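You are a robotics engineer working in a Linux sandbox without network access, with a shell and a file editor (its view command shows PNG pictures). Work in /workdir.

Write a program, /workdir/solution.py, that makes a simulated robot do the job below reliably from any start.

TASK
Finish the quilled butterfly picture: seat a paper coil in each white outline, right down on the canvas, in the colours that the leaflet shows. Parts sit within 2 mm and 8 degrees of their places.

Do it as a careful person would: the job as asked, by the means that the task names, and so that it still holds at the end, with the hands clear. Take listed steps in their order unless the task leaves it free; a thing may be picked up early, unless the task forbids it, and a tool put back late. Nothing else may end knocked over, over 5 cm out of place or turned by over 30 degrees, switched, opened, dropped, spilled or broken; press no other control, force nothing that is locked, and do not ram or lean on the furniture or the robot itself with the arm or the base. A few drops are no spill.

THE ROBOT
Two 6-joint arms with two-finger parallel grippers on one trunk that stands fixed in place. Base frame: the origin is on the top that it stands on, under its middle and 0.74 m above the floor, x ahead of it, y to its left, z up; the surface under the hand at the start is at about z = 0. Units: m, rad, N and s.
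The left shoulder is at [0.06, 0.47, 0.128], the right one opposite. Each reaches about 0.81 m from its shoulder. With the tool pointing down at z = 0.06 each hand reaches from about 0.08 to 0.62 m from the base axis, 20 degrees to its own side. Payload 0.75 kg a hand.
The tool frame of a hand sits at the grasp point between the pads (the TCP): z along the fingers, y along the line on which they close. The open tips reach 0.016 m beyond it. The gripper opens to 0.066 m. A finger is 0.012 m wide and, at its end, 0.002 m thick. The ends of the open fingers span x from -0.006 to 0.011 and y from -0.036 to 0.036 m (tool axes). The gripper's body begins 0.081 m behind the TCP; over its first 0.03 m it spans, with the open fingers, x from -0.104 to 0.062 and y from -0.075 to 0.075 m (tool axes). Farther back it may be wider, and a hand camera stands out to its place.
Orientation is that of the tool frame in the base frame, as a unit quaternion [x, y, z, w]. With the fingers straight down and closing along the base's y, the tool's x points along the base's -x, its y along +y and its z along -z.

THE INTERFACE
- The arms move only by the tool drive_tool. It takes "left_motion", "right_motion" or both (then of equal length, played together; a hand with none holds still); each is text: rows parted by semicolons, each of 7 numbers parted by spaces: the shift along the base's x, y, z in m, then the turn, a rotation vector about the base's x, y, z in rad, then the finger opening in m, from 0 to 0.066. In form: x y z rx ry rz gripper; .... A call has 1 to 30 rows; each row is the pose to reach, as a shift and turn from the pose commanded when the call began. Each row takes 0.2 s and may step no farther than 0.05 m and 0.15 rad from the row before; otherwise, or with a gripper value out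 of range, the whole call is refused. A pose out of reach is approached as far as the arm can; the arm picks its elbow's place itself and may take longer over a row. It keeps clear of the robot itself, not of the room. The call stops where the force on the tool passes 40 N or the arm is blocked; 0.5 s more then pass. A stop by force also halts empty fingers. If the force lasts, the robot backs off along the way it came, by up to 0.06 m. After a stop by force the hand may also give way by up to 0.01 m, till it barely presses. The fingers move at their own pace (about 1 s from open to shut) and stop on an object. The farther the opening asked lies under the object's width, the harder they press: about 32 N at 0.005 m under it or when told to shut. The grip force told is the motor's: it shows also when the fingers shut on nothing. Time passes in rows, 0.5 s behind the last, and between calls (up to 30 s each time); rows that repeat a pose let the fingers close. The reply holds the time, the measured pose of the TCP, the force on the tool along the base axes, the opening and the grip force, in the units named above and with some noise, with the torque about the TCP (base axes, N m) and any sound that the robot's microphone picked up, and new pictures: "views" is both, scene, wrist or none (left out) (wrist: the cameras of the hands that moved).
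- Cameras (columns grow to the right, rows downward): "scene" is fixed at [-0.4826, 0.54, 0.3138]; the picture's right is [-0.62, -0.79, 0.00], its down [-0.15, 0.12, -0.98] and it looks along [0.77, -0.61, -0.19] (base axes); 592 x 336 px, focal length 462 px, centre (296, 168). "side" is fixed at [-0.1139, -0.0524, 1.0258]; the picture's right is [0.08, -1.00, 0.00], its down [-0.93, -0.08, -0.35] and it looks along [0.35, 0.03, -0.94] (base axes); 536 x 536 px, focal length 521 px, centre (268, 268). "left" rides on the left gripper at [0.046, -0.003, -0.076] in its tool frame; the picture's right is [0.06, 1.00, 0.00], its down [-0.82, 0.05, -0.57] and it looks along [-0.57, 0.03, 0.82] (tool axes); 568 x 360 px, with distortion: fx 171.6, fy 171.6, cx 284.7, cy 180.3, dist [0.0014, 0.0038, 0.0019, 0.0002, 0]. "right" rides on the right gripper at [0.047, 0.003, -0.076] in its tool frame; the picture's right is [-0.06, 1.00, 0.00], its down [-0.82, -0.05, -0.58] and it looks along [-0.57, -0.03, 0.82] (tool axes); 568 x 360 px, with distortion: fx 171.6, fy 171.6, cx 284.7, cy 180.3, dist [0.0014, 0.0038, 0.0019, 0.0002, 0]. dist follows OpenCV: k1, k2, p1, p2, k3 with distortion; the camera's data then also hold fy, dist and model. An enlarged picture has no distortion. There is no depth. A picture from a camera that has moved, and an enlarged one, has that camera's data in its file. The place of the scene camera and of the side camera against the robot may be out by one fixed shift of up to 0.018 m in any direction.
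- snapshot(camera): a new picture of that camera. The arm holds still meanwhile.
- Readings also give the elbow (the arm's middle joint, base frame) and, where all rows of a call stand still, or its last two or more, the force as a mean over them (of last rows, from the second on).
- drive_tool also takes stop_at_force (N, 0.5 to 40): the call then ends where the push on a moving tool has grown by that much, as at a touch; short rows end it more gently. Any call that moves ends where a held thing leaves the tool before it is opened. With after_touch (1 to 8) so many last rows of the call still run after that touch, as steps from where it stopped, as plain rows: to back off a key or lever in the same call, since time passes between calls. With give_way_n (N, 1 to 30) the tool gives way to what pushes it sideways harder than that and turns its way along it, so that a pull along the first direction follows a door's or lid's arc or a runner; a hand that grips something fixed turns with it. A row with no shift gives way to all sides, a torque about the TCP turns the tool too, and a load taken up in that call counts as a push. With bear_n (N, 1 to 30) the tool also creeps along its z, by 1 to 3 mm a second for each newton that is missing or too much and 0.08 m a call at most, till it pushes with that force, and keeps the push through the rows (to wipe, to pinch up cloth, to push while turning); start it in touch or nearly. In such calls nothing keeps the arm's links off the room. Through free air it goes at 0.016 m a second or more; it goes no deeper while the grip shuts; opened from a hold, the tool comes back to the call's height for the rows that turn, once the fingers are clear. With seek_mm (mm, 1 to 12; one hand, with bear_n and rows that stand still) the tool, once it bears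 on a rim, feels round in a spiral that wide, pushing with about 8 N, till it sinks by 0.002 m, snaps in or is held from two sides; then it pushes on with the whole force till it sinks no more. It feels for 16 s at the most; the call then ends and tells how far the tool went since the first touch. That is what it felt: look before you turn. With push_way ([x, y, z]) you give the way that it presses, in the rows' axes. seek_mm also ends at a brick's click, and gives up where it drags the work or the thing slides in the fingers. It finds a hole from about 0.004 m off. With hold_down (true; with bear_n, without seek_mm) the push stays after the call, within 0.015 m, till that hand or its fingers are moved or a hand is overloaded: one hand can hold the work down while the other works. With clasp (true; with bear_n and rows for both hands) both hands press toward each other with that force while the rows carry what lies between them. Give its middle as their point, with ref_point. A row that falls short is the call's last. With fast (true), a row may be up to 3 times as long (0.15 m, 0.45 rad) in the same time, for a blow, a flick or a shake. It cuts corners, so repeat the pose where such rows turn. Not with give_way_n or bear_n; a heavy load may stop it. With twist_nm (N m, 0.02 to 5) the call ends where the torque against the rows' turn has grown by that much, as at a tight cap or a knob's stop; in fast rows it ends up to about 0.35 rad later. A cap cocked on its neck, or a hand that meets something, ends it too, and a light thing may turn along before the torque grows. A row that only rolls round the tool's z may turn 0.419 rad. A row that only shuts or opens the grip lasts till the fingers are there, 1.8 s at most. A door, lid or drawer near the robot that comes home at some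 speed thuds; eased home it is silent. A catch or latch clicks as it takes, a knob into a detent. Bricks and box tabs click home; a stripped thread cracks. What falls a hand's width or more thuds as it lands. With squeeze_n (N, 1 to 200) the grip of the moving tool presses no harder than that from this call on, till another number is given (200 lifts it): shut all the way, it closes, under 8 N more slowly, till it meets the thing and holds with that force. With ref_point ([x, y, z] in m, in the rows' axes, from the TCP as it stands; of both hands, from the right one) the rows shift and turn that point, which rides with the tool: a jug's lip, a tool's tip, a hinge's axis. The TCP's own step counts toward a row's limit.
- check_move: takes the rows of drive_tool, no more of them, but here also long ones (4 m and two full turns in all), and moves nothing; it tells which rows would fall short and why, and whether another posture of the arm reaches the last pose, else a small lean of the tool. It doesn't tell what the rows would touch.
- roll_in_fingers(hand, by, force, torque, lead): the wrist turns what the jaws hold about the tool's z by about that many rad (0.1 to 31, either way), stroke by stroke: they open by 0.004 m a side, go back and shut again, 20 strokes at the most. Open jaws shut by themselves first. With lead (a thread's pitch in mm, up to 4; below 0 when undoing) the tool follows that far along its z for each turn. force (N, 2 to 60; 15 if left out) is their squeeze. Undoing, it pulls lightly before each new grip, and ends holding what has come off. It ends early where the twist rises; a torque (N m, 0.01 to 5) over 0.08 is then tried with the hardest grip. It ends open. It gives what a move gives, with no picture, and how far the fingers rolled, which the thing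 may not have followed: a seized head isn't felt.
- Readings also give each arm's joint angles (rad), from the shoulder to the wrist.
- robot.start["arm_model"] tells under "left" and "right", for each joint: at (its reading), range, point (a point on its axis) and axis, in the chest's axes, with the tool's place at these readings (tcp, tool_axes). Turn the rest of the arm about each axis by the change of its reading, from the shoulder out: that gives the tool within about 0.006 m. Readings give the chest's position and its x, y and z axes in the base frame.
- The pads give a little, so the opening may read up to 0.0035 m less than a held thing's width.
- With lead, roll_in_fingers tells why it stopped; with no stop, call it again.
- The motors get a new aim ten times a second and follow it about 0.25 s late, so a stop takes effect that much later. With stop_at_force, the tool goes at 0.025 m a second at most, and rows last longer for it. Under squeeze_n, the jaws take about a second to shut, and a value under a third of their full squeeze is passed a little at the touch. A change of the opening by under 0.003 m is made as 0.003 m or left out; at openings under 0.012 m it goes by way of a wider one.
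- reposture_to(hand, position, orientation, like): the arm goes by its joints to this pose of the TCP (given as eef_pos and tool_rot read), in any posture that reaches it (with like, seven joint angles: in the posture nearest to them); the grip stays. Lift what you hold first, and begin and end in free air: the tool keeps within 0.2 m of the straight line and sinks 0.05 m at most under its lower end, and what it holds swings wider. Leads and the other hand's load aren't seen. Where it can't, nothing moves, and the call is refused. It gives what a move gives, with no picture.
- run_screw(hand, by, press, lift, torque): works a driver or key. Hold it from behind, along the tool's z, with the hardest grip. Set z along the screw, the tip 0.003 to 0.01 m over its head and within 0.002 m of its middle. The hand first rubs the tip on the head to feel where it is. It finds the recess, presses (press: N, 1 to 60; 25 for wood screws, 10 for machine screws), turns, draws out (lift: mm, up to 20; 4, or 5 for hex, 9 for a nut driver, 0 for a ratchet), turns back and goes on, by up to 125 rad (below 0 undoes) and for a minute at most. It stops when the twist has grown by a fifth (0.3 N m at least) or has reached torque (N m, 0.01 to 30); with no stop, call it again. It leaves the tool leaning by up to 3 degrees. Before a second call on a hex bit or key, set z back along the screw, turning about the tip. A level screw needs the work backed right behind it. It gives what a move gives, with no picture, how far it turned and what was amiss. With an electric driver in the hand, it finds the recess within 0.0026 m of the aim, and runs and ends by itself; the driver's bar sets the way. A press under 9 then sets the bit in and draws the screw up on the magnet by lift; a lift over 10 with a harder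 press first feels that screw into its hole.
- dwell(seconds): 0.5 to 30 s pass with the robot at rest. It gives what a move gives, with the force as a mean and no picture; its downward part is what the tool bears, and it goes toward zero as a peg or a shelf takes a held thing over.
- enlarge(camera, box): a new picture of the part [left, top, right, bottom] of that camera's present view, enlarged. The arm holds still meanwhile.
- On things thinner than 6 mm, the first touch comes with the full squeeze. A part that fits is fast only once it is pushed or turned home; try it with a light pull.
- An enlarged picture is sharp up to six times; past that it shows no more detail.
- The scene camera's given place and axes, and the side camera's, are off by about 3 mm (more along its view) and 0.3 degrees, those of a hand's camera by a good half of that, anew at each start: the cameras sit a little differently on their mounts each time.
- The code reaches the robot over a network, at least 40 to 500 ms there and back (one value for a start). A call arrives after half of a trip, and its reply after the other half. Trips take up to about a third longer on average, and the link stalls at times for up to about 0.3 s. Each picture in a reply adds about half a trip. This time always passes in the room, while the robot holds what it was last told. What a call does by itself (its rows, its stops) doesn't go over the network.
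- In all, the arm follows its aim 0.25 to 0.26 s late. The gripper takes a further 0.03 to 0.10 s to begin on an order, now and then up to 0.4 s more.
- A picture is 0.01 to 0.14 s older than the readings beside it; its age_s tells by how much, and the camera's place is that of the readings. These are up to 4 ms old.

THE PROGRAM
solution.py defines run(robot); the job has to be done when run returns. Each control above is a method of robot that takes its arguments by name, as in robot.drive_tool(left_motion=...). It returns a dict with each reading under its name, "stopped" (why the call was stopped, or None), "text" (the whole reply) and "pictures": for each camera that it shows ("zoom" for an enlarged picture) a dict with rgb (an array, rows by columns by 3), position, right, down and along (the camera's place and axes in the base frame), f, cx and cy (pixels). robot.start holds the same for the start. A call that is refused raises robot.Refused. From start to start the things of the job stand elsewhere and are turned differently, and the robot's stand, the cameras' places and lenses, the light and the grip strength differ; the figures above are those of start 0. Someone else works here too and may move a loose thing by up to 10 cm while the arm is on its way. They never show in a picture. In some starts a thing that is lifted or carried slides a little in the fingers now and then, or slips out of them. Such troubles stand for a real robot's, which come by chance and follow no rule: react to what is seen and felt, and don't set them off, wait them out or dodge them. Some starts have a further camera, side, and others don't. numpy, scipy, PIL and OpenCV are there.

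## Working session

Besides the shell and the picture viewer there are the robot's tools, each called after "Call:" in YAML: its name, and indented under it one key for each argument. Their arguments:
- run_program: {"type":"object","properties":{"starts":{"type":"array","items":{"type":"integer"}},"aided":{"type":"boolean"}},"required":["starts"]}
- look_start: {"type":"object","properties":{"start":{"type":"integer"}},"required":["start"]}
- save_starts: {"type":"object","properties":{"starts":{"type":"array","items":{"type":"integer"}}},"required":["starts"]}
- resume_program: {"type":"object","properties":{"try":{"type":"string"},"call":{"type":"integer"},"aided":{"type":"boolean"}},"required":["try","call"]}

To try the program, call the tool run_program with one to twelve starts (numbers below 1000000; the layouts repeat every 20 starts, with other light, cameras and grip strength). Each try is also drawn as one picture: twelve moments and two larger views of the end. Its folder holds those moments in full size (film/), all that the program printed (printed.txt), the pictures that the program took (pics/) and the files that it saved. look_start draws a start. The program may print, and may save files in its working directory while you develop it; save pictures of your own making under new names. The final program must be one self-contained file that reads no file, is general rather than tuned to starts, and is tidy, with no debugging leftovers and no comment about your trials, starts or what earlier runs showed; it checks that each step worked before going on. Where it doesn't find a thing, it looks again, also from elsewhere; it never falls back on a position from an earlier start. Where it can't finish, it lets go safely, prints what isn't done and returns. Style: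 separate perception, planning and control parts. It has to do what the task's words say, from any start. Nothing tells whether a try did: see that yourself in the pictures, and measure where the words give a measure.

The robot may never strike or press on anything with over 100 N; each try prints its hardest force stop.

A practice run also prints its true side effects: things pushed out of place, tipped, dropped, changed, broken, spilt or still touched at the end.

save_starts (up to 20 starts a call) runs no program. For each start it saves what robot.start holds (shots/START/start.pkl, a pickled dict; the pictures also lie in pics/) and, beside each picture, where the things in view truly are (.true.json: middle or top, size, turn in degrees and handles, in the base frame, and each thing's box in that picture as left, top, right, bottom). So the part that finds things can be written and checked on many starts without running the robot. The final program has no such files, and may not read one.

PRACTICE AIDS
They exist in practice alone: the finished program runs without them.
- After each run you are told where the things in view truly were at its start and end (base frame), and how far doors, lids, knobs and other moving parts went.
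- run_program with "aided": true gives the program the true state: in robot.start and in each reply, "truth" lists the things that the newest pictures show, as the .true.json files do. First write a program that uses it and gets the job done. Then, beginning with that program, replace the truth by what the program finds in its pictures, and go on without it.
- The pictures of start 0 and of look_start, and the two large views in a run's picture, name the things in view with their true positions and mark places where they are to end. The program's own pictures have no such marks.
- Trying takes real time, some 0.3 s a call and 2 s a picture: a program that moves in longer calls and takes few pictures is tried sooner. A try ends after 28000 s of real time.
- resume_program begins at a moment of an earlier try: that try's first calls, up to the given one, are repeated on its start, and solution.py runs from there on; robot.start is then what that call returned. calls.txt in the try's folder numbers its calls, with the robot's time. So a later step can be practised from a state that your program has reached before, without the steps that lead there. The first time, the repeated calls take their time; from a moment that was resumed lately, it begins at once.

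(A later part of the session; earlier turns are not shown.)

Call:
run_program:
  starts: [62,731157,68,69,2263,73,71,610004,731140,75,620020,78]

```text
start 62: the program ran to its end; ended at 430 s after 302 calls; force stops 0; side effects: none; picture: runs/049_start62/film.png
truly, at the start (base frame, m): round coil middle [0.201, 0.142, 0.008], turned -11.0 degrees; petal coil middle [0.42, 0.323, 0.008], turned 89.0 degrees; petal coil middle [0.401, 0.21, 0.008], turned 77.0 degrees; petal coil middle [0.157, -0.15, 0.008], turned 67.0 degrees; petal coil middle [0.357, 0.339, 0.008], turned -91.0 degrees; petal coil middle [0.37, -0.294, 0.008], turned -94.0 degrees; petal coil middle [0.357, 0.149, 0.008], turned 180.0 degrees; leaf coil middle [0.453, -0.223, 0.008], turned 29.0 degrees; leaf coil middle [0.354, -0.383, 0.008], turned -20.0 degrees; wing coil middle [0.248, -0.206, 0.008], turned -176.0 degrees; wing coil middle [0.279, -0.403, 0.008], turned -64.0 degrees; outlined canvas middle [0.33, -0.03, 0.011], turned -90.0 degrees; leaflet middle [0.651, -0.027, 0.133], turned -83.0 degrees
truly, at the end (base frame, m): round coil middle [0.352, 0.012, 0.025], turned -102.0 degrees; petal coil middle [0.332, 0.048, 0.025], turned 120.0 degrees; petal coil middle [0.331, -0.025, 0.025], turned -120.0 degrees; petal coil middle [0.394, 0.012, 0.025], turned 0.0 degrees; petal coil middle [0.31, 0.012, 0.025], turned -178.0 degrees; petal coil middle [0.374, -0.024, 0.025], turned -60.0 degrees; petal coil middle [0.373, 0.048, 0.025], turned 60.0 degrees; leaf coil middle [0.256, -0.005, 0.025], turned 80.0 degrees; leaf coil middle [0.278, -0.077, 0.025], turned 125.0 degrees; wing coil middle [0.383, -0.086, 0.025], turned 40.0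 degrees; wing coil middle [0.366, -0.123, 0.025], turned -90.0 degrees; outlined canvas middle [0.33, -0.03, 0.011], turned -90.0 degrees
# FAULT left blue | 49 r0 -1.0 | 69 p4 LOST s | 74 p4 -0.2 | 93 p3 -0.2 | 113 l9 -0.4 | 136 l10 -0.8 | 155 p1 -0.2 | 174 w7 -1.2 | 194 w8 -0.2 c | 213 p5 -0.2 | 233 p6 0.5 | 253 p2 8.2 2.5 0.1 | 289 || 302 calls

start 731157: the program ran to its end; ended at 412 s after 284 calls; force stops 0; side effects: none; picture: runs/049_start731157/film.png
truly, at the start (base frame, m): round coil middle [0.324, 0.232, 0.008], turned 120.0 degrees; petal coil middle [0.408, 0.16, 0.008], turned 7.0 degrees; petal coil middle [0.235, 0.173, 0.008], turned 126.0 degrees; petal coil middle [0.206, -0.248, 0.008], turned -71.0 degrees; petal coil middle [0.186, 0.247, 0.008], turned 72.0 degrees; petal coil middle [0.209, -0.332, 0.008], turned 88.0 degrees; petal coil middle [0.514, 0.206, 0.008], turned -86.0 degrees; leaf coil middle [0.398, -0.207, 0.008], turned -11.0 degrees; leaf coil middle [0.4, -0.295, 0.008], turned -34.0 degrees; wing coil middle [0.328, -0.218, 0.008], turned 34.0 degrees; wing coil middle [0.125, -0.21, 0.008], turned 149.0 degrees; outlined canvas middle [0.28, -0.03, 0.011], turned -90.0 degrees; leaflet middle [0.633, -0.082, 0.133], turned -90.0 degrees; dye tub middle [0.71, 0.27, 0.027], turned -105.0 degrees; quilling class sign middle [0.68, 0.42, 0.036], turned -74.0 degrees
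truly, at the end (base frame, m): round coil middle [0.302, 0.012, 0.025], turned 32.0 degrees; petal coil middle [0.282, 0.048, 0.025], turned 120.0 degrees; petal coil middle [0.323, 0.048, 0.025], turned 60.0 degrees; petal coil middle [0.281, -0.024, 0.025], turned -120.0 degrees; petal coil middle [0.261, 0.012, 0.025], turned -179.0 degrees; petal coil middle [0.323, -0.024, 0.025], turned -60.0 degrees; petal coil middle [0.345, 0.012, 0.025], turned 0.0 degrees; leaf coil middle [0.228, -0.077, 0.025], turned 125.0 degrees; leaf coil middle [0.206, -0.005, 0.025], turned -100.0 degrees; wing coil middle [0.317, -0.122, 0.025], turned -90.0 degrees; wing coil middle [0.333, -0.086, 0.025], turned 40.0 degrees; ribbon reel middle [0.625, -0.59, 0.011], turned -90.0 degrees; quilling class sign middle [0.68, 0.42, 0.036], turned -74.0 degrees; dye tub middle [0.635, 0.605, 0.027], turned -60.0 degrees; varnish tub middle [0.68, -0.49, 0.04], turned -90.0 degrees; outlined canvas middle [0.28, -0.03, 0.011], turned -90.0 degrees
# FAULT right blue | 47 r0 -0.7 | 67 p4 0.2 | 86 p2 -0.0 | 108 p3 0.1 | 128 p5 0.2 | 147 l9 -1.2 | 169 l10 0.3 | 189 w7 LOST s | 193 p1 0.1 | 213 p6 0.4 | 232 w8 -0.6 | 252 w7 0.2 | 273 c || 284 calls

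start 68: the program ran to its end; ended at 474 s after 303 calls; force stops 0; side effects: none; picture: runs/049_start68/film.png
truly, at the start (base frame, m): round coil middle [0.366, 0.119, 0.008], turned 112.0 degrees; petal coil middle [0.541, 0.171, 0.008], turned 34.0 degrees; petal coil middle [0.302, 0.113, 0.008], turned 60.0 degrees; petal coil middle [0.212, -0.257, 0.008], turned -8.0 degrees; petal coil middle [0.294, 0.186, 0.008], turned 133.0 degrees; petal coil middle [0.342, -0.519, 0.008], turned 39.0 degrees; petal coil middle [0.521, 0.064, 0.008], turned -91.0 degrees; leaf coil middle [0.497, -0.194, 0.008], turned 2.0 degrees; leaf coil middle [0.49, -0.303, 0.008], turned 141.0 degrees; wing coil middle [0.393, -0.332, 0.008], turned 114.0 degrees; wing coil middle [0.28, -0.334, 0.008], turned -20.0 degrees; outlined canvas middle [0.33, -0.08, 0.011], turned -90.0 degrees; leaflet middle [0.671, -0.102, 0.133], turned -93.0 degrees
truly, at the end (base frame, m): round coil middle [0.353, -0.038, 0.025], turned 113.0 degrees; petal coil middle [0.332, -0.001, 0.025], turned 120.0 degrees; petal coil middle [0.374, -0.002, 0.025], turned 60.0 degrees; petal coil middle [0.331, -0.074, 0.025], turned -120.0 degrees; petal coil middle [0.311, -0.038, 0.025], turned -180.0 degrees; petal coil middle [0.373, -0.075, 0.025], turned -60.0 degrees; petal coil middle [0.395, -0.038, 0.025], turned 0.0 degrees; leaf coil middle [0.278, -0.126, 0.025], turned -55.0 degrees; leaf coil middle [0.256, -0.055, 0.025], turned 80.0 degrees; wing coil middle [0.383, -0.137, 0.025], turned 40.0 degrees; wing coil middle [0.367, -0.172, 0.025], turned -90.0 degrees; outlined canvas middle [0.331, -0.08, 0.011], turned -90.0 degrees
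# FAULT right blur | 51 r0 2.8 -0.6 | 79 l9 -0.5 | 99 l10 -0.2 | 119 w7 -0.8 | 138 w8 0.1 | 158 p1 -0.3 | 180 p6 8.2 -0.0 | 207 p3 1.2 | 227 p5 -0.0 | 246 p4 0.3 c | 267 p2 c c -0.0 | 290 c || 303 calls

start 69: the program ran to its end; ended at 1181 s after 692 calls; force stops 0; side effects: none; picture: runs/049_start69/film.png
truly, at the start (base frame, m): round coil middle [0.128, 0.158, 0.008], turned -100.0 degrees; petal coil middle [0.376, 0.282, 0.008], turned 135.0 degrees; petal coil middle [0.307, 0.253, 0.008], turned 33.0 degrees; petal coil middle [0.184, -0.227, 0.008], turned 108.0 degrees; petal coil middle [0.236, 0.264, 0.008], turned -71.0 degrees; petal coil middle [0.222, -0.391, 0.008], turned 73.0 degrees; petal coil middle [0.346, 0.178, 0.008], turned 82.0 degrees; leaf coil middle [0.403, -0.191, 0.008], turned -137.0 degrees; leaf coil middle [0.317, -0.36, 0.008], turned 76.0 degrees; wing coil middle [0.345, -0.264, 0.008], turned 89.0 degrees; wing coil middle [0.003, -0.133, 0.008], turned 8.0 degrees; outlined canvas middle [0.23, -0.03, 0.011], turned -90.0 degrees; leaflet middle [0.575, -0.043, 0.133], turned -96.0 degrees; dye tub middle [0.66, 0.27, 0.027], turned -105.0 degrees; quilling class sign middle [0.63, 0.42, 0.036], turned -74.0 degrees
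truly, at the end (base frame, m): round coil middle [0.253, 0.011, 0.025], turned 170.0 degrees; petal coil middle [0.232, 0.047, 0.025], turned 120.0 degrees; petal coil middle [0.274, 0.048, 0.025], turned 60.0 degrees; petal coil middle [0.232, -0.025, 0.025], turned -120.0 degrees; petal coil middle [0.274, -0.026, 0.025], turned -60.0 degrees; petal coil middle [0.211, 0.011, 0.025], turned -179.0 degrees; petal coil middle [0.294, 0.011, 0.025], turned 0.0 degrees; leaf coil middle [0.179, -0.078, 0.025], turned 125.0 degrees; leaf coil middle [0.156, -0.006, 0.025], turned 80.0 degrees; wing coil middle [0.284, -0.088, 0.025], turned 40.0 degrees; wing coil middle [0.267, -0.124, 0.025], turned -90.0 degrees; quilling class sign middle [0.63, 0.42, 0.036], turned -74.0 degrees; ribbon reel middle [0.575, -0.59, 0.011], turned -90.0 degrees; varnish tub middle [0.63, -0.49, 0.04], turned -90.0 degrees; dye tub middle [0.585, 0.605, 0.027], turned -60.0 degrees; ribbon reel middle [0.56, -0.66, 0.011], turned -90.0 degrees
Not done: a wing outline has no coil.
# FAULT right bright1.6 | 49 r0 -0.8 | 69 p4 2.0 0.2 | 96 p2 2.6 0.2 | 123 p1 0.3 | 142 p3 0.1 | 161 l9 -0.6 | 182 w7 -1.2 | 202 p5 3.4 0.8 | 230 p6 0.8 | 250 l> | 267 l10 2.4 c 2.3 FAIL | 308 w> LOST s x | 333 w> LOST s x x | 351 w> LOST s x x x x x x x x s x x x x x x x s x x x x x s s x s x | 465 l> | 482 l10 -0.7 | 502 w8 -1.7 c | 522 REDO7 REDO8 s s s s x | 551 w7 4.8 -0.6 | 579 w8 -0.9 | 599 REDO7 REDO8 s s s s x | 628 w7 c 1.8 -1.5 | 656 w8 -1.5 | 676 REDO8 || 692 calls

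start 2263: the program ran to its end; ended at 469 s after 309 calls; force stops 0; side effects: none; picture: runs/049_start2263/film.png
truly, at the start (base frame, m): round coil middle [0.183, 0.195, 0.008], turned -7.0 degrees; petal coil middle [0.402, 0.251, 0.008], turned 3.0 degrees; petal coil middle [0.296, 0.334, 0.008], turned -133.0 degrees; petal coil middle [0.25, -0.192, 0.008], turned 90.0 degrees; petal coil middle [0.098, 0.188, 0.008], turned 58.0 degrees; petal coil middle [0.198, -0.271, 0.008], turned -69.0 degrees; petal coil middle [0.482, 0.113, 0.008], turned 85.0 degrees; leaf coil middle [0.47, -0.231, 0.008], turned -143.0 degrees; leaf coil middle [0.403, -0.388, 0.008], turned 130.0 degrees; wing coil middle [0.367, -0.173, 0.008], turned 160.0 degrees; wing coil middle [0.099, -0.22, 0.008], turned 34.0 degrees; outlined canvas middle [0.28, 0.02, 0.011], turned -90.0 degrees; leaflet middle [0.621, -0.041, 0.133], turned -90.0 degrees; dye tub middle [0.71, 0.32, 0.027], turned -105.0 degrees
truly, at the end (base frame, m): round coil middle [0.303, 0.062, 0.025], turned -98.0 degrees; petal coil middle [0.281, 0.099, 0.025], turned 120.0 degrees; petal coil middle [0.345, 0.062, 0.025], turned 0.0 degrees; petal coil middle [0.282, 0.026, 0.025], turned -120.0 degrees; petal coil middle [0.261, 0.062, 0.025], turned 180.0 degrees; petal coil middle [0.323, 0.026, 0.025], turned -60.0 degrees; petal coil middle [0.323, 0.099, 0.025], turned 60.0 degrees; leaf coil middle [0.205, 0.045, 0.025], turned -100.0 degrees; leaf coil middle [0.228, -0.027, 0.025], turned -55.0 degrees; wing coil middle [0.333, -0.036, 0.025], turned 40.0 degrees; wing coil middle [0.317, -0.072, 0.025], turned -90.0 degrees; ribbon reel middle [0.625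, -0.54, 0.011], turned -90.0 degrees; ribbon reel middle [0.61, -0.61, 0.011], turned -90.0 degrees; varnish tub middle [0.68, -0.44, 0.04], turned -90.0 degrees; quilling class sign middle [0.68, 0.47, 0.036], turned -74.0 degrees; outlined canvas middle [0.28, 0.02, 0.011], turned -90.0 degrees
# FAULT left bright2 s s x s | 54 r0 -0.5 | 74 l9 -0.4 | 96 w7 0.1 | 117 p6 -0.0 | 138 p1 0.6 | 158 p4 3.7 -0.0 | 188 p2 0.4 | 209 l10 -0.2 | 230 p3 -0.0 | 251 p5 -0.5 | 273 w8 0.2 | 296 || 309 calls

start 73: the program ran to its end; ended at 644 s after 411 calls; force stops 0; side effects: none; picture: runs/049_start73/film.png
truly, at the start (base frame, m): round coil middle [0.355, 0.303, 0.008], turned -79.0 degrees; petal coil middle [0.584, 0.322, 0.008], turned 41.0 degrees; petal coil middle [0.43, 0.341, 0.008], turned 103.0 degrees; petal coil middle [0.157, -0.008, 0.008], turned 2.0 degrees; petal coil middle [0.115, 0.211, 0.008], turned 150.0 degrees; petal coil middle [0.344, -0.295, 0.008], turned -168.0 degrees; petal coil middle [0.498, 0.157, 0.008], turned 6.0 degrees; leaf coil middle [0.42, -0.13, 0.008], turned 125.0 degrees; leaf coil middle [0.468, -0.221, 0.008], turned -35.0 degrees; wing coil middle [0.348, -0.156, 0.008], turned 79.0 degrees; wing coil middle [0.263, -0.246, 0.008], turned -103.0 degrees; outlined canvas middle [0.33, 0.07, 0.011], turned -90.0 degrees; leaflet middle [0.66, 0.014, 0.133], turned -94.0 degrees
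truly, at the end (base frame, m): round coil middle [0.352, 0.113, 0.025], turned -169.0 degrees; petal coil middle [0.331, 0.149, 0.025], turned 120.0 degrees; petal coil middle [0.394, 0.113, 0.025], turned 1.0 degrees; petal coil middle [0.331, 0.076, 0.025], turned -120.0 degrees; petal coil middle [0.31, 0.112, 0.025], turned -179.0 degrees; petal coil middle [0.373, 0.076, 0.025], turned -60.0 degrees; petal coil middle [0.373, 0.149, 0.025], turned 60.0 degrees; leaf coil middle [0.256, 0.095, 0.025], turned -101.0 degrees; leaf coil middle [0.278, 0.024, 0.025], turned 125.0 degrees; wing coil middle [0.366, -0.022, 0.025], turned -90.0 degrees; wing coil middle [0.383, 0.014, 0.025], turned 40.0 degrees; outlined canvas middle [0.33, 0.071, 0.011], turned -90.0 degrees; ribbon reel middle [0.675, -0.49, 0.011], turned -90.0 degrees
# FAULT right bright2 s s s x s x s x s s s s s s s s | 84 r0 -1.3 | 103 p2 0.3 | 122 p3 -0.1 | 141 w8 -0.2 | 163 l9 -0.9 | 183 p6 -0.4 | 206 p5 0.3 | 225 w7 4.1 4.8 -0.3 | 262 p4 0.1 | 283 p1 FAIL | 306 l10 3.0 FAIL | 337 p> | 358 p1 -0.0 | 378 l10 -0.4 | 398 || 411 calls

start 71: the program ran to its end; ended at 106 s after 56 calls; force stops 0; side effects: none; picture: runs/049_start71/film.png
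truly, at the start (base frame, m): round coil middle [0.088, 0.223, 0.008], turned 60.0 degrees; petal coil middle [0.312, 0.272, 0.008], turned 178.0 degrees; petal coil middle [0.231, 0.281, 0.008], turned -147.0 degrees; petal coil middle [-0.018, -0.164, 0.008], turned 13.0 degrees; petal coil middle [0.028, 0.195, 0.008], turned -92.0 degrees; petal coil middle [0.125, -0.292, 0.008], turned -19.0 degrees; petal coil middle [0.296, 0.215, 0.008], turned 70.0 degrees; leaf coil middle [0.357, -0.158, 0.008], turned 173.0 degrees; leaf coil middle [0.293, -0.25, 0.008], turned 155.0 degrees; wing coil middle [0.178, -0.211, 0.008], turned 4.0 degrees; wing coil middle [0.227, -0.439, 0.008], turned 123.0 degrees; leaflet middle [0.506, -0.089, 0.133], turned -93.0 degrees; outlined canvas middle [0.18, -0.03, 0.011], turned -90.0 degrees; dye tub middle [0.61, 0.27, 0.027], turned -105.0 degrees; quilling class sign middle [0.58, 0.42, 0.036], turned -74.0 degrees
truly, at the end (base frame, m): round coil middle [0.088, 0.223, 0.008], turned 60.0 degrees; petal coil middle [0.312, 0.272, 0.008], turned 178.0 degrees; petal coil middle [0.231, 0.281, 0.008], turned -147.0 degrees; petal coil middle [-0.018, -0.164, 0.008], turned 13.0 degrees; petal coil middle [0.028, 0.195, 0.008], turned -92.0 degrees; petal coil middle [0.125, -0.292, 0.008], turned -19.0 degrees; petal coil middle [0.296, 0.215, 0.008], turned 70.0 degrees; leaf coil middle [0.357, -0.158, 0.008], turned 173.0 degrees; leaf coil middle [0.293, -0.25, 0.008], turned 155.0 degrees; wing coil middle [0.178, -0.211, 0.008], turned 4.0 degrees; wing coil middle [0.227, -0.439, 0.008], turned 123.0 degrees; quilling class sign middle [0.58, 0.42, 0.036], turned -74.0 degrees; varnish tub middle [0.58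, -0.49, 0.04], turned -90.0 degrees; ribbon reel middle [0.525, -0.59, 0.011], turned -90.0 degrees; dye tub middle [0.535, 0.605, 0.027], turned -60.0 degrees; dye tub middle [0.575, 0.55, 0.027], turned -100.0 degrees
Not done: the left arm could not be calibrated (Unfinished).
# Traceback (most recent call last):
#   File "solution.py", line 2221, in run
#     job.run()
#     ~~~~~~~^^
#   File "solution.py", line 2196, in run
#     self.bench.prepare()
#     ~~~~~~~~~~~~~~~~~~^^
#   File "solution.py", line 1772, in prepare
#     self.calibrate(hand)
#     ~~~~~~~~~~~~~~^^^^^^
#   File "solution.py", line 1758, in calibrate
#     raise Unfinished('the %s arm could not be calibrated' % hand)
# <run_path>.Unfinished: the left arm could not be calibrated
# 
Not done: a round outline has no coil.
Not done: a petal outline has no coil.
Not done: a petal outline has no coil.
Not done: a petal outline has no coil.
Not done: a petal outline has no coil.
Not done: a petal outline has no coil.
Not done: a petal outline has no coil.
Not done: a wing outline has no coil.
Not done: a wing outline has no coil.
Not done: a leaf outline has no coil.
Not done: a leaf outline has no coil.
# FAULT left bright3 || 56 calls

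start 610004: the program ran to its end; ended at 551 s after 342 calls; force stops 0; side effects: none; picture: runs/049_start610004/film.png
truly, at the start (base frame, m): round coil middle [0.176, 0.19, 0.008], turned 42.0 degrees; petal coil middle [0.39, 0.302, 0.008], turned 168.0 degrees; petal coil middle [0.356, 0.235, 0.008], turned 140.0 degrees; petal coil middle [0.262, -0.212, 0.008], turned 41.0 degrees; petal coil middle [0.065, 0.299, 0.008], turned 27.0 degrees; petal coil middle [0.426, -0.2, 0.008], turned -22.0 degrees; petal coil middle [0.452, 0.152, 0.008], turned 172.0 degrees; leaf coil middle [0.338, -0.208, 0.008], turned -170.0 degrees; leaf coil middle [0.433, -0.31, 0.008], turned -60.0 degrees; wing coil middle [0.215, -0.152, 0.008], turned 6.0 degrees; wing coil middle [0.194, -0.224, 0.008], turned 148.0 degrees; outlined canvas middle [0.28, 0.02, 0.011], turned -90.0 degrees; leaflet middle [0.622, 0.038, 0.133], turned -84.0 degrees
truly, at the end (base frame, m): round coil middle [0.302, 0.063, 0.025], turned -48.0 degrees; petal coil middle [0.281, 0.098, 0.025], turned 120.0 degrees; petal coil middle [0.344, 0.062, 0.025], turned 0.0 degrees; petal coil middle [0.28, 0.026, 0.025], turned -120.0 degrees; petal coil middle [0.26, 0.063, 0.025], turned -179.0 degrees; petal coil middle [0.323, 0.025, 0.025], turned -60.0 degrees; petal coil middle [0.323, 0.098, 0.025], turned 60.0 degrees; leaf coil middle [0.228, -0.027, 0.025], turned 125.0 degrees; leaf coil middle [0.205, 0.045, 0.025], turned -100.0 degrees; wing coil middle [0.333, -0.036, 0.025], turned 40.0 degrees; wing coil middle [0.315, -0.073, 0.025], turned -90.0 degrees; ribbon reel middle [0.625, -0.54, 0.011], turned -90.0 degrees; ribbon reel middle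 [0.61, -0.61, 0.011], turned -90.0 degrees; varnish tub middle [0.68, -0.44, 0.04], turned -90.0 degrees
# FAULT right bright3 s s s x s s s s s s s s s x x s | 85 r0 -1.0 | 104 p4 0.3 | 123 p2 -0.1 | 144 p3 0.7 | 165 w7 0.1 | 185 w8 c -0.5 | 205 l9 -0.2 | 224 l10 -0.3 | 244 p1 1.6 -1.3 | 271 p6 -0.2 | 291 p> | 309 p5 -0.1 | 329 || 342 calls

start 731140: the program ran to its end; ended at 394 s after 300 calls; force stops 0; side effects: none; picture: runs/049_start731140/film.png
truly, at the start (base frame, m): round coil middle [0.237, 0.167, 0.008], turned 118.0 degrees; petal coil middle [0.256, 0.286, 0.008], turned 100.0 degrees; petal coil middle [0.184, 0.288, 0.008], turned -119.0 degrees; petal coil middle [0.047, -0.233, 0.008], turned -14.0 degrees; petal coil middle [0.186, 0.165, 0.008], turned 78.0 degrees; petal coil middle [0.206, -0.303, 0.008], turned 108.0 degrees; petal coil middle [0.246, 0.226, 0.008], turned 13.0 degrees; leaf coil middle [0.321, -0.228, 0.008], turned 139.0 degrees; leaf coil middle [0.421, -0.365, 0.008], turned -98.0 degrees; wing coil middle [0.148, -0.245, 0.008], turned 134.0 degrees; wing coil middle [0.135, -0.35, 0.008], turned 63.0 degrees; outlined canvas middle [0.23, -0.03, 0.011], turned -90.0 degrees; leaflet middle [0.531, -0.031, 0.133], turned -86.0 degrees; dye tub middle [0.66, 0.27, 0.027], turned -105.0 degrees
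truly, at the end (base frame, m): round coil middle [0.252, 0.011, 0.025], turned 28.0 degrees; petal coil middle [0.273, -0.025, 0.025], turned -60.0 degrees; petal coil middle [0.272, 0.048, 0.025], turned 60.0 degrees; petal coil middle [0.23, -0.025, 0.025], turned -119.0 degrees; petal coil middle [0.232, 0.048, 0.025], turned 120.0 degrees; petal coil middle [0.211, 0.012, 0.025], turned -180.0 degrees; petal coil middle [0.294, 0.011, 0.025], turned 0.0 degrees; leaf coil middle [0.155, -0.005, 0.025], turned 79.0 degrees; leaf coil middle [0.178, -0.077, 0.025], turned 125.0 degrees; wing coil middle [0.266, -0.123, 0.025], turned -90.0 degrees; wing coil middle [0.282, -0.088, 0.025], turned 40.0 degrees; ribbon reel middle [0.575, -0.59, 0.011], turned -90.0 degrees; varnish tub middle [0.63, -0.49, 0.04], turned -90.0 degrees; quilling class sign middle [0.63, 0.42, 0.036], turned -74.0 degrees; dye tub middle [0.585, 0.605, 0.027], turned -60.0 degrees; dye tub middle [0.625, 0.55, 0.027], turned -100.0 degrees
# FAULT right dark | 49 r0 -0.9 | 69 p1 -0.4 | 90 p2 0.2 | 109 p4 0.0 | 128 p3 -0.2 | 149 l9 -0.7 | 171 p5 0.0 | 190 w8 -0.3 | 210 w7 -0.5 | 229 p6 -0.8 | 249 l> | 266 l10 -0.6 | 287 || 300 calls

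start 75: the program ran to its end; ended at 425 s after 312 calls; force stops 0; side effects: none; picture: runs/049_start75/film.png
truly, at the start (base frame, m): round coil middle [0.262, 0.132, 0.008], turned 88.0 degrees; petal coil middle [0.359, 0.216, 0.008], turned 16.0 degrees; petal coil middle [0.24, 0.261, 0.008], turned -176.0 degrees; petal coil middle [0.115, -0.171, 0.008], turned -72.0 degrees; petal coil middle [0.115, 0.143, 0.008], turned -91.0 degrees; petal coil middle [0.241, -0.365, 0.008], turned 23.0 degrees; petal coil middle [0.387, 0.136, 0.008], turned 11.0 degrees; leaf coil middle [0.443, -0.248, 0.008], turned 38.0 degrees; leaf coil middle [0.465, -0.357, 0.008], turned -57.0 degrees; wing coil middle [0.214, -0.268, 0.008], turned 172.0 degrees; wing coil middle [0.023, -0.249, 0.008], turned 105.0 degrees; outlined canvas middle [0.28, -0.08, 0.011], turned -90.0 degrees; leaflet middle [0.627, -0.107, 0.133], turned -85.0 degrees; dye tub middle [0.71, 0.22, 0.027], turned -105.0 degrees
truly, at the end (base frame, m): round coil middle [0.302, -0.038, 0.025], turned 45.0 degrees; petal coil middle [0.281, -0.002, 0.025], turned 120.0 degrees; petal coil middle [0.343, -0.038, 0.025], turned 0.0 degrees; petal coil middle [0.281, -0.074, 0.025], turned -120.0 degrees; petal coil middle [0.324, -0.074, 0.025], turned -60.0 degrees; petal coil middle [0.261, -0.038, 0.025], turned 180.0 degrees; petal coil middle [0.324, -0.002, 0.025], turned 60.0 degrees; leaf coil middle [0.228, -0.127, 0.025], turned -55.0 degrees; leaf coil middle [0.205, -0.055, 0.025], turned -100.0 degrees; wing coil middle [0.334, -0.137, 0.025], turned 40.0 degrees; wing coil middle [0.316, -0.174, 0.025], turned -90.0 degrees; outlined canvas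 middle [0.28, -0.08, 0.011], turned -90.0 degrees; dye tub middle [0.635, 0.555, 0.027], turned -60.0 degrees; quilling class sign middle [0.68, 0.37, 0.036], turned -74.0 degrees; dye tub middle [0.675, 0.5, 0.027], turned -100.0 degrees
# FAULT left grain | 49 r0 -0.6 | 70 p4 -0.1 | 89 p3 0.1 | 108 l9 0.1 | 129 l10 -0.7 | 149 w7 0.1 | 169 p5 0.3 | 189 p2 10.5 0.4 | 219 p6 0.0 | 240 p> | 258 p1 0.5 | 279 w8 c c 0.3 c | 299 || 312 calls

start 620020: the program ran to its end; ended at 466 s after 349 calls; force stops 0; side effects: none; picture: runs/049_start620020/film.png
truly, at the start (base frame, m): round coil middle [0.237, 0.167, 0.008], turned 118.0 degrees; petal coil middle [0.256, 0.286, 0.008], turned 100.0 degrees; petal coil middle [0.184, 0.288, 0.008], turned -119.0 degrees; petal coil middle [0.047, -0.233, 0.008], turned -14.0 degrees; petal coil middle [0.186, 0.165, 0.008], turned 78.0 degrees; petal coil middle [0.206, -0.303, 0.008], turned 108.0 degrees; petal coil middle [0.246, 0.226, 0.008], turned 13.0 degrees; leaf coil middle [0.321, -0.228, 0.008], turned 139.0 degrees; leaf coil middle [0.421, -0.365, 0.008], turned -98.0 degrees; wing coil middle [0.148, -0.245, 0.008], turned 134.0 degrees; wing coil middle [0.135, -0.35, 0.008], turned 63.0 degrees; leaflet middle [0.531, -0.031, 0.133], turned -86.0 degrees; outlined canvas middle [0.23, -0.03, 0.011], turned -90.0 degrees; dye tub middle [0.66, 0.27, 0.027], turned -105.0 degrees
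truly, at the end (base frame, m): round coil middle [0.252, 0.013, 0.025], turned 8.0 degrees; petal coil middle [0.273, -0.025, 0.025], turned -60.0 degrees; petal coil middle [0.273, 0.049, 0.025], turned 59.0 degrees; petal coil middle [0.231, -0.024, 0.025], turned -120.0 degrees; petal coil middle [0.231, 0.049, 0.025], turned 120.0 degrees; petal coil middle [0.21, 0.013, 0.025], turned -180.0 degrees; petal coil middle [0.294, 0.012, 0.025], turned 0.0 degrees; leaf coil middle [0.155, -0.004, 0.025], turned 79.0 degrees; leaf coil middle [0.178, -0.076, 0.025], turned 125.0 degrees; wing coil middle [0.266, -0.123, 0.025], turned -90.0 degrees; wing coil middle [0.283, -0.087, 0.025], turned 40.0 degrees; ribbon reel middle [0.575, -0.59, 0.011], turned -90.0 degrees; varnish tub middle [0.63, -0.49, 0.04], turned -90.0 degrees; quilling class sign middle [0.63, 0.42, 0.036], turned -74.0 degrees; dye tub middle [0.585, 0.605, 0.027], turned -60.0 degrees; ribbon reel middle [0.65, -0.39, 0.011], turned -90.0 degrees
# FAULT right green | 49 r0 3.0 -1.3 | 77 p1 1.4 | 98 p2 0.4 | 117 p4 -0.4 | 136 p3 0.1 | 157 l9 -0.4 | 179 p5 0.1 | 198 w8 -0.3 | 218 w7 h tips4.2 FAIL | 246 p6 3.7 -0.3 | 274 l> | 291 l10 -0.5 | 312 w7 -0.1 | 334 c c || 349 calls

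start 78: the program ran to its end; ended at 560 s after 320 calls; force stops 0; side effects: none; picture: runs/049_start78/film.png
truly, at the start (base frame, m): round coil middle [0.42, 0.268, 0.008], turned -118.0 degrees; petal coil middle [0.578, 0.295, 0.008], turned -54.0 degrees; petal coil middle [0.429, 0.33, 0.008], turned 31.0 degrees; petal coil middle [0.138, -0.024, 0.008], turned -111.0 degrees; petal coil middle [0.262, 0.277, 0.008], turned -170.0 degrees; petal coil middle [0.155, -0.304, 0.008], turned -139.0 degrees; petal coil middle [0.465, 0.203, 0.008], turned -100.0 degrees; leaf coil middle [0.426, -0.132, 0.008], turned -102.0 degrees; leaf coil middle [0.523, -0.28, 0.008], turned -139.0 degrees; wing coil middle [0.252, -0.122, 0.008], turned -146.0 degrees; wing coil middle [0.326, -0.236, 0.008], turned -22.0 degrees; outlined canvas middle [0.33, 0.07, 0.011], turned -90.0 degrees; leaflet middle [0.639, 0.025, 0.133], turned -77.0 degrees; dye tub middle [0.76, 0.37, 0.027], turned -105.0 degrees
truly, at the end (base frame, m): round coil middle [0.352, 0.113, 0.025], turned 150.0 degrees; petal coil middle [0.331, 0.149, 0.025], turned 120.0 degrees; petal coil middle [0.373, 0.149, 0.025], turned 60.0 degrees; petal coil middle [0.394, 0.112, 0.025], turned 0.0 degrees; petal coil middle [0.31, 0.112, 0.025], turned -180.0 degrees; petal coil middle [0.373, 0.076, 0.025], turned -60.0 degrees; petal coil middle [0.332, 0.076, 0.025], turned -120.0 degrees; leaf coil middle [0.278, 0.023, 0.025], turned 125.0 degrees; leaf coil middle [0.255, 0.095, 0.025], turned -100.0 degrees; wing coil middle [0.366, -0.023, 0.025], turned -90.0 degrees; wing coil middle [0.383, 0.013, 0.025], turned 40.0 degrees; outlined canvas middle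 [0.33, 0.07, 0.011], turned -90.0 degrees
# FAULT left orange | 62 r0 -1.3 | 81 l9 -0.6 | 102 w8 -0.8 | 121 p3 -0.2 | 142 p5 0.3 | 162 w7 0.4 | 182 l10 -0.1 | 201 p4 -0.1 | 223 p2 c -0.1 | 245 p> | 265 p1 1.1 | 286 p6 -0.4 | 306 || 320 calls
```

```bash
cd /workdir && ls && cat build.sh && wc -l src/* && cat inj_cam.py
```

```text
V.pkl
__pycache__
an1.py
an2.py
an3.py
an4.py
an5.py
an7.py
ba.py
ba.txt
ba2.py
build.sh
cal1.py
exp_head.py
g.npy
hy.py
inj_cam.py
inject.py
kin.py
lg.py
lj.py
mont.py
mv.py
off.py
old
pics
plot.py
ranges.py
reach.py
rect.py
runs
sheet.py
shots
showlog.py
solution.py
src
start0
t1.py
t2.py
t3.py
t4.py
t5.py
t6.py
t7.py
t_cal.py
t_coil.py
t_col.py
t_plan.py
t_reach.py
truth.py
v
vis0.py
#!/bin/sh
# ./build.sh [extra files]  -> development build;  ./build.sh final -> clean build
cd /workdir
P="src/a_base.py src/b_see.py src/c_coil.py src/c0_spiral.py src/c1_leaflet.py src/c2_scene.py src/d_plan.py src/e_arm.py src/f_job.py src/g_work.py"
if [ "$1" = final ]; then cat $P | grep -v '#D$' > solution.py; else cat $P "$@" src/dev.py > solution.py; fi
python3 -m py_compile solution.py
   336 src/a_base.py
   280 src/b_see.py
   129 src/c0_spiral.py
    62 src/c1_leaflet.py
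   197 src/c2_scene.py
   193 src/c_coil.py
   311 src/d_plan.py
    35 src/dev.py
   126 src/e_arm.py
   199 src/f_job.py
   394 src/g_work.py
  2262 total


# ---- practice only: spoil one hand's pictures ----
_FAULTS = [('bright2', (2.0, 2.0, 2.0), 0, 0), ('bright3', (3.2, 3.2, 3.2), 0, 0), ('dark', (0.33, 0.33, 0.33), 0, 2.0),
           ('orange', (1.4, 1.0, 0.72), 0, 0), ('blue', (0.68, 1.0, 1.4), 0, 0), ('green', (0.85, 1.25, 0.85), 0, 0),
           ('blur', (1, 1, 1), 1.6, 0), ('grain', (1, 1, 1), 0, 8.0), ('bright1.6', (1.6, 1.6, 1.6), 0, 0), ('magenta', (1.2, 0.85, 1.2), 0, 0)]
_ONLY = None
class _Faulty:
    def __init__(s, robot):
        import os, re
        s._r = robot; s.start = robot.start; s.Refused = robot.Refused
        s.rng = np.random.default_rng()
        k = int(abs(robot.start['left_eef_pos'][0] * 1e4 + robot.start['right_eef_pos'][1] * 3e4))
        F = [f for f in _FAULTS if _ONLY is None or f[0] in _ONLY]
        s.fault, s.hand = F[_PICK(robot.start, len(F))], HANDS[_PICK(robot.start, 2, True)]
        STAT.append('FAULT %s %s' % (s.hand, s.fault[0]))
        s.spoil(robot.start['pictures'][s.hand])
    def spoil(s, p):
        _, gain, blur, grain = s.fault
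        im = p['rgb'].astype(np.float32) * np.float32(gain)
        if blur: im = cv2.GaussianBlur(im, (0, 0), blur)
        if grain: im = np.minimum(im, 255) + grain * (0.8 * s.rng.standard_normal(im.shape[:2])[..., None] + 0.6 * s.rng.standard_normal(im.shape))
        p['rgb'] = np.clip(np.round(im), 0, 255).astype(np.uint8)
    def __getattr__(s, name):
        f = getattr(s._r, name)
        def call(**kw):
            r = f(**kw)
            if name == 'enlarge' and kw['camera'] == s.hand: s.spoil(r['pictures']['zoom'])
            return r
        return call
_TABLE = {}
def _PICK(start, n, hand=False):
    key = '%.4f %.4f' % (start['left_eef_pos'][0], start['right_eef_pos'][1])
    import hashlib
    return int(hashlib.md5((key + str(hand)).encode()).hexdigest(), 16) % n
_run0 = run
def run(robot): _run0(_Faulty(robot))
```

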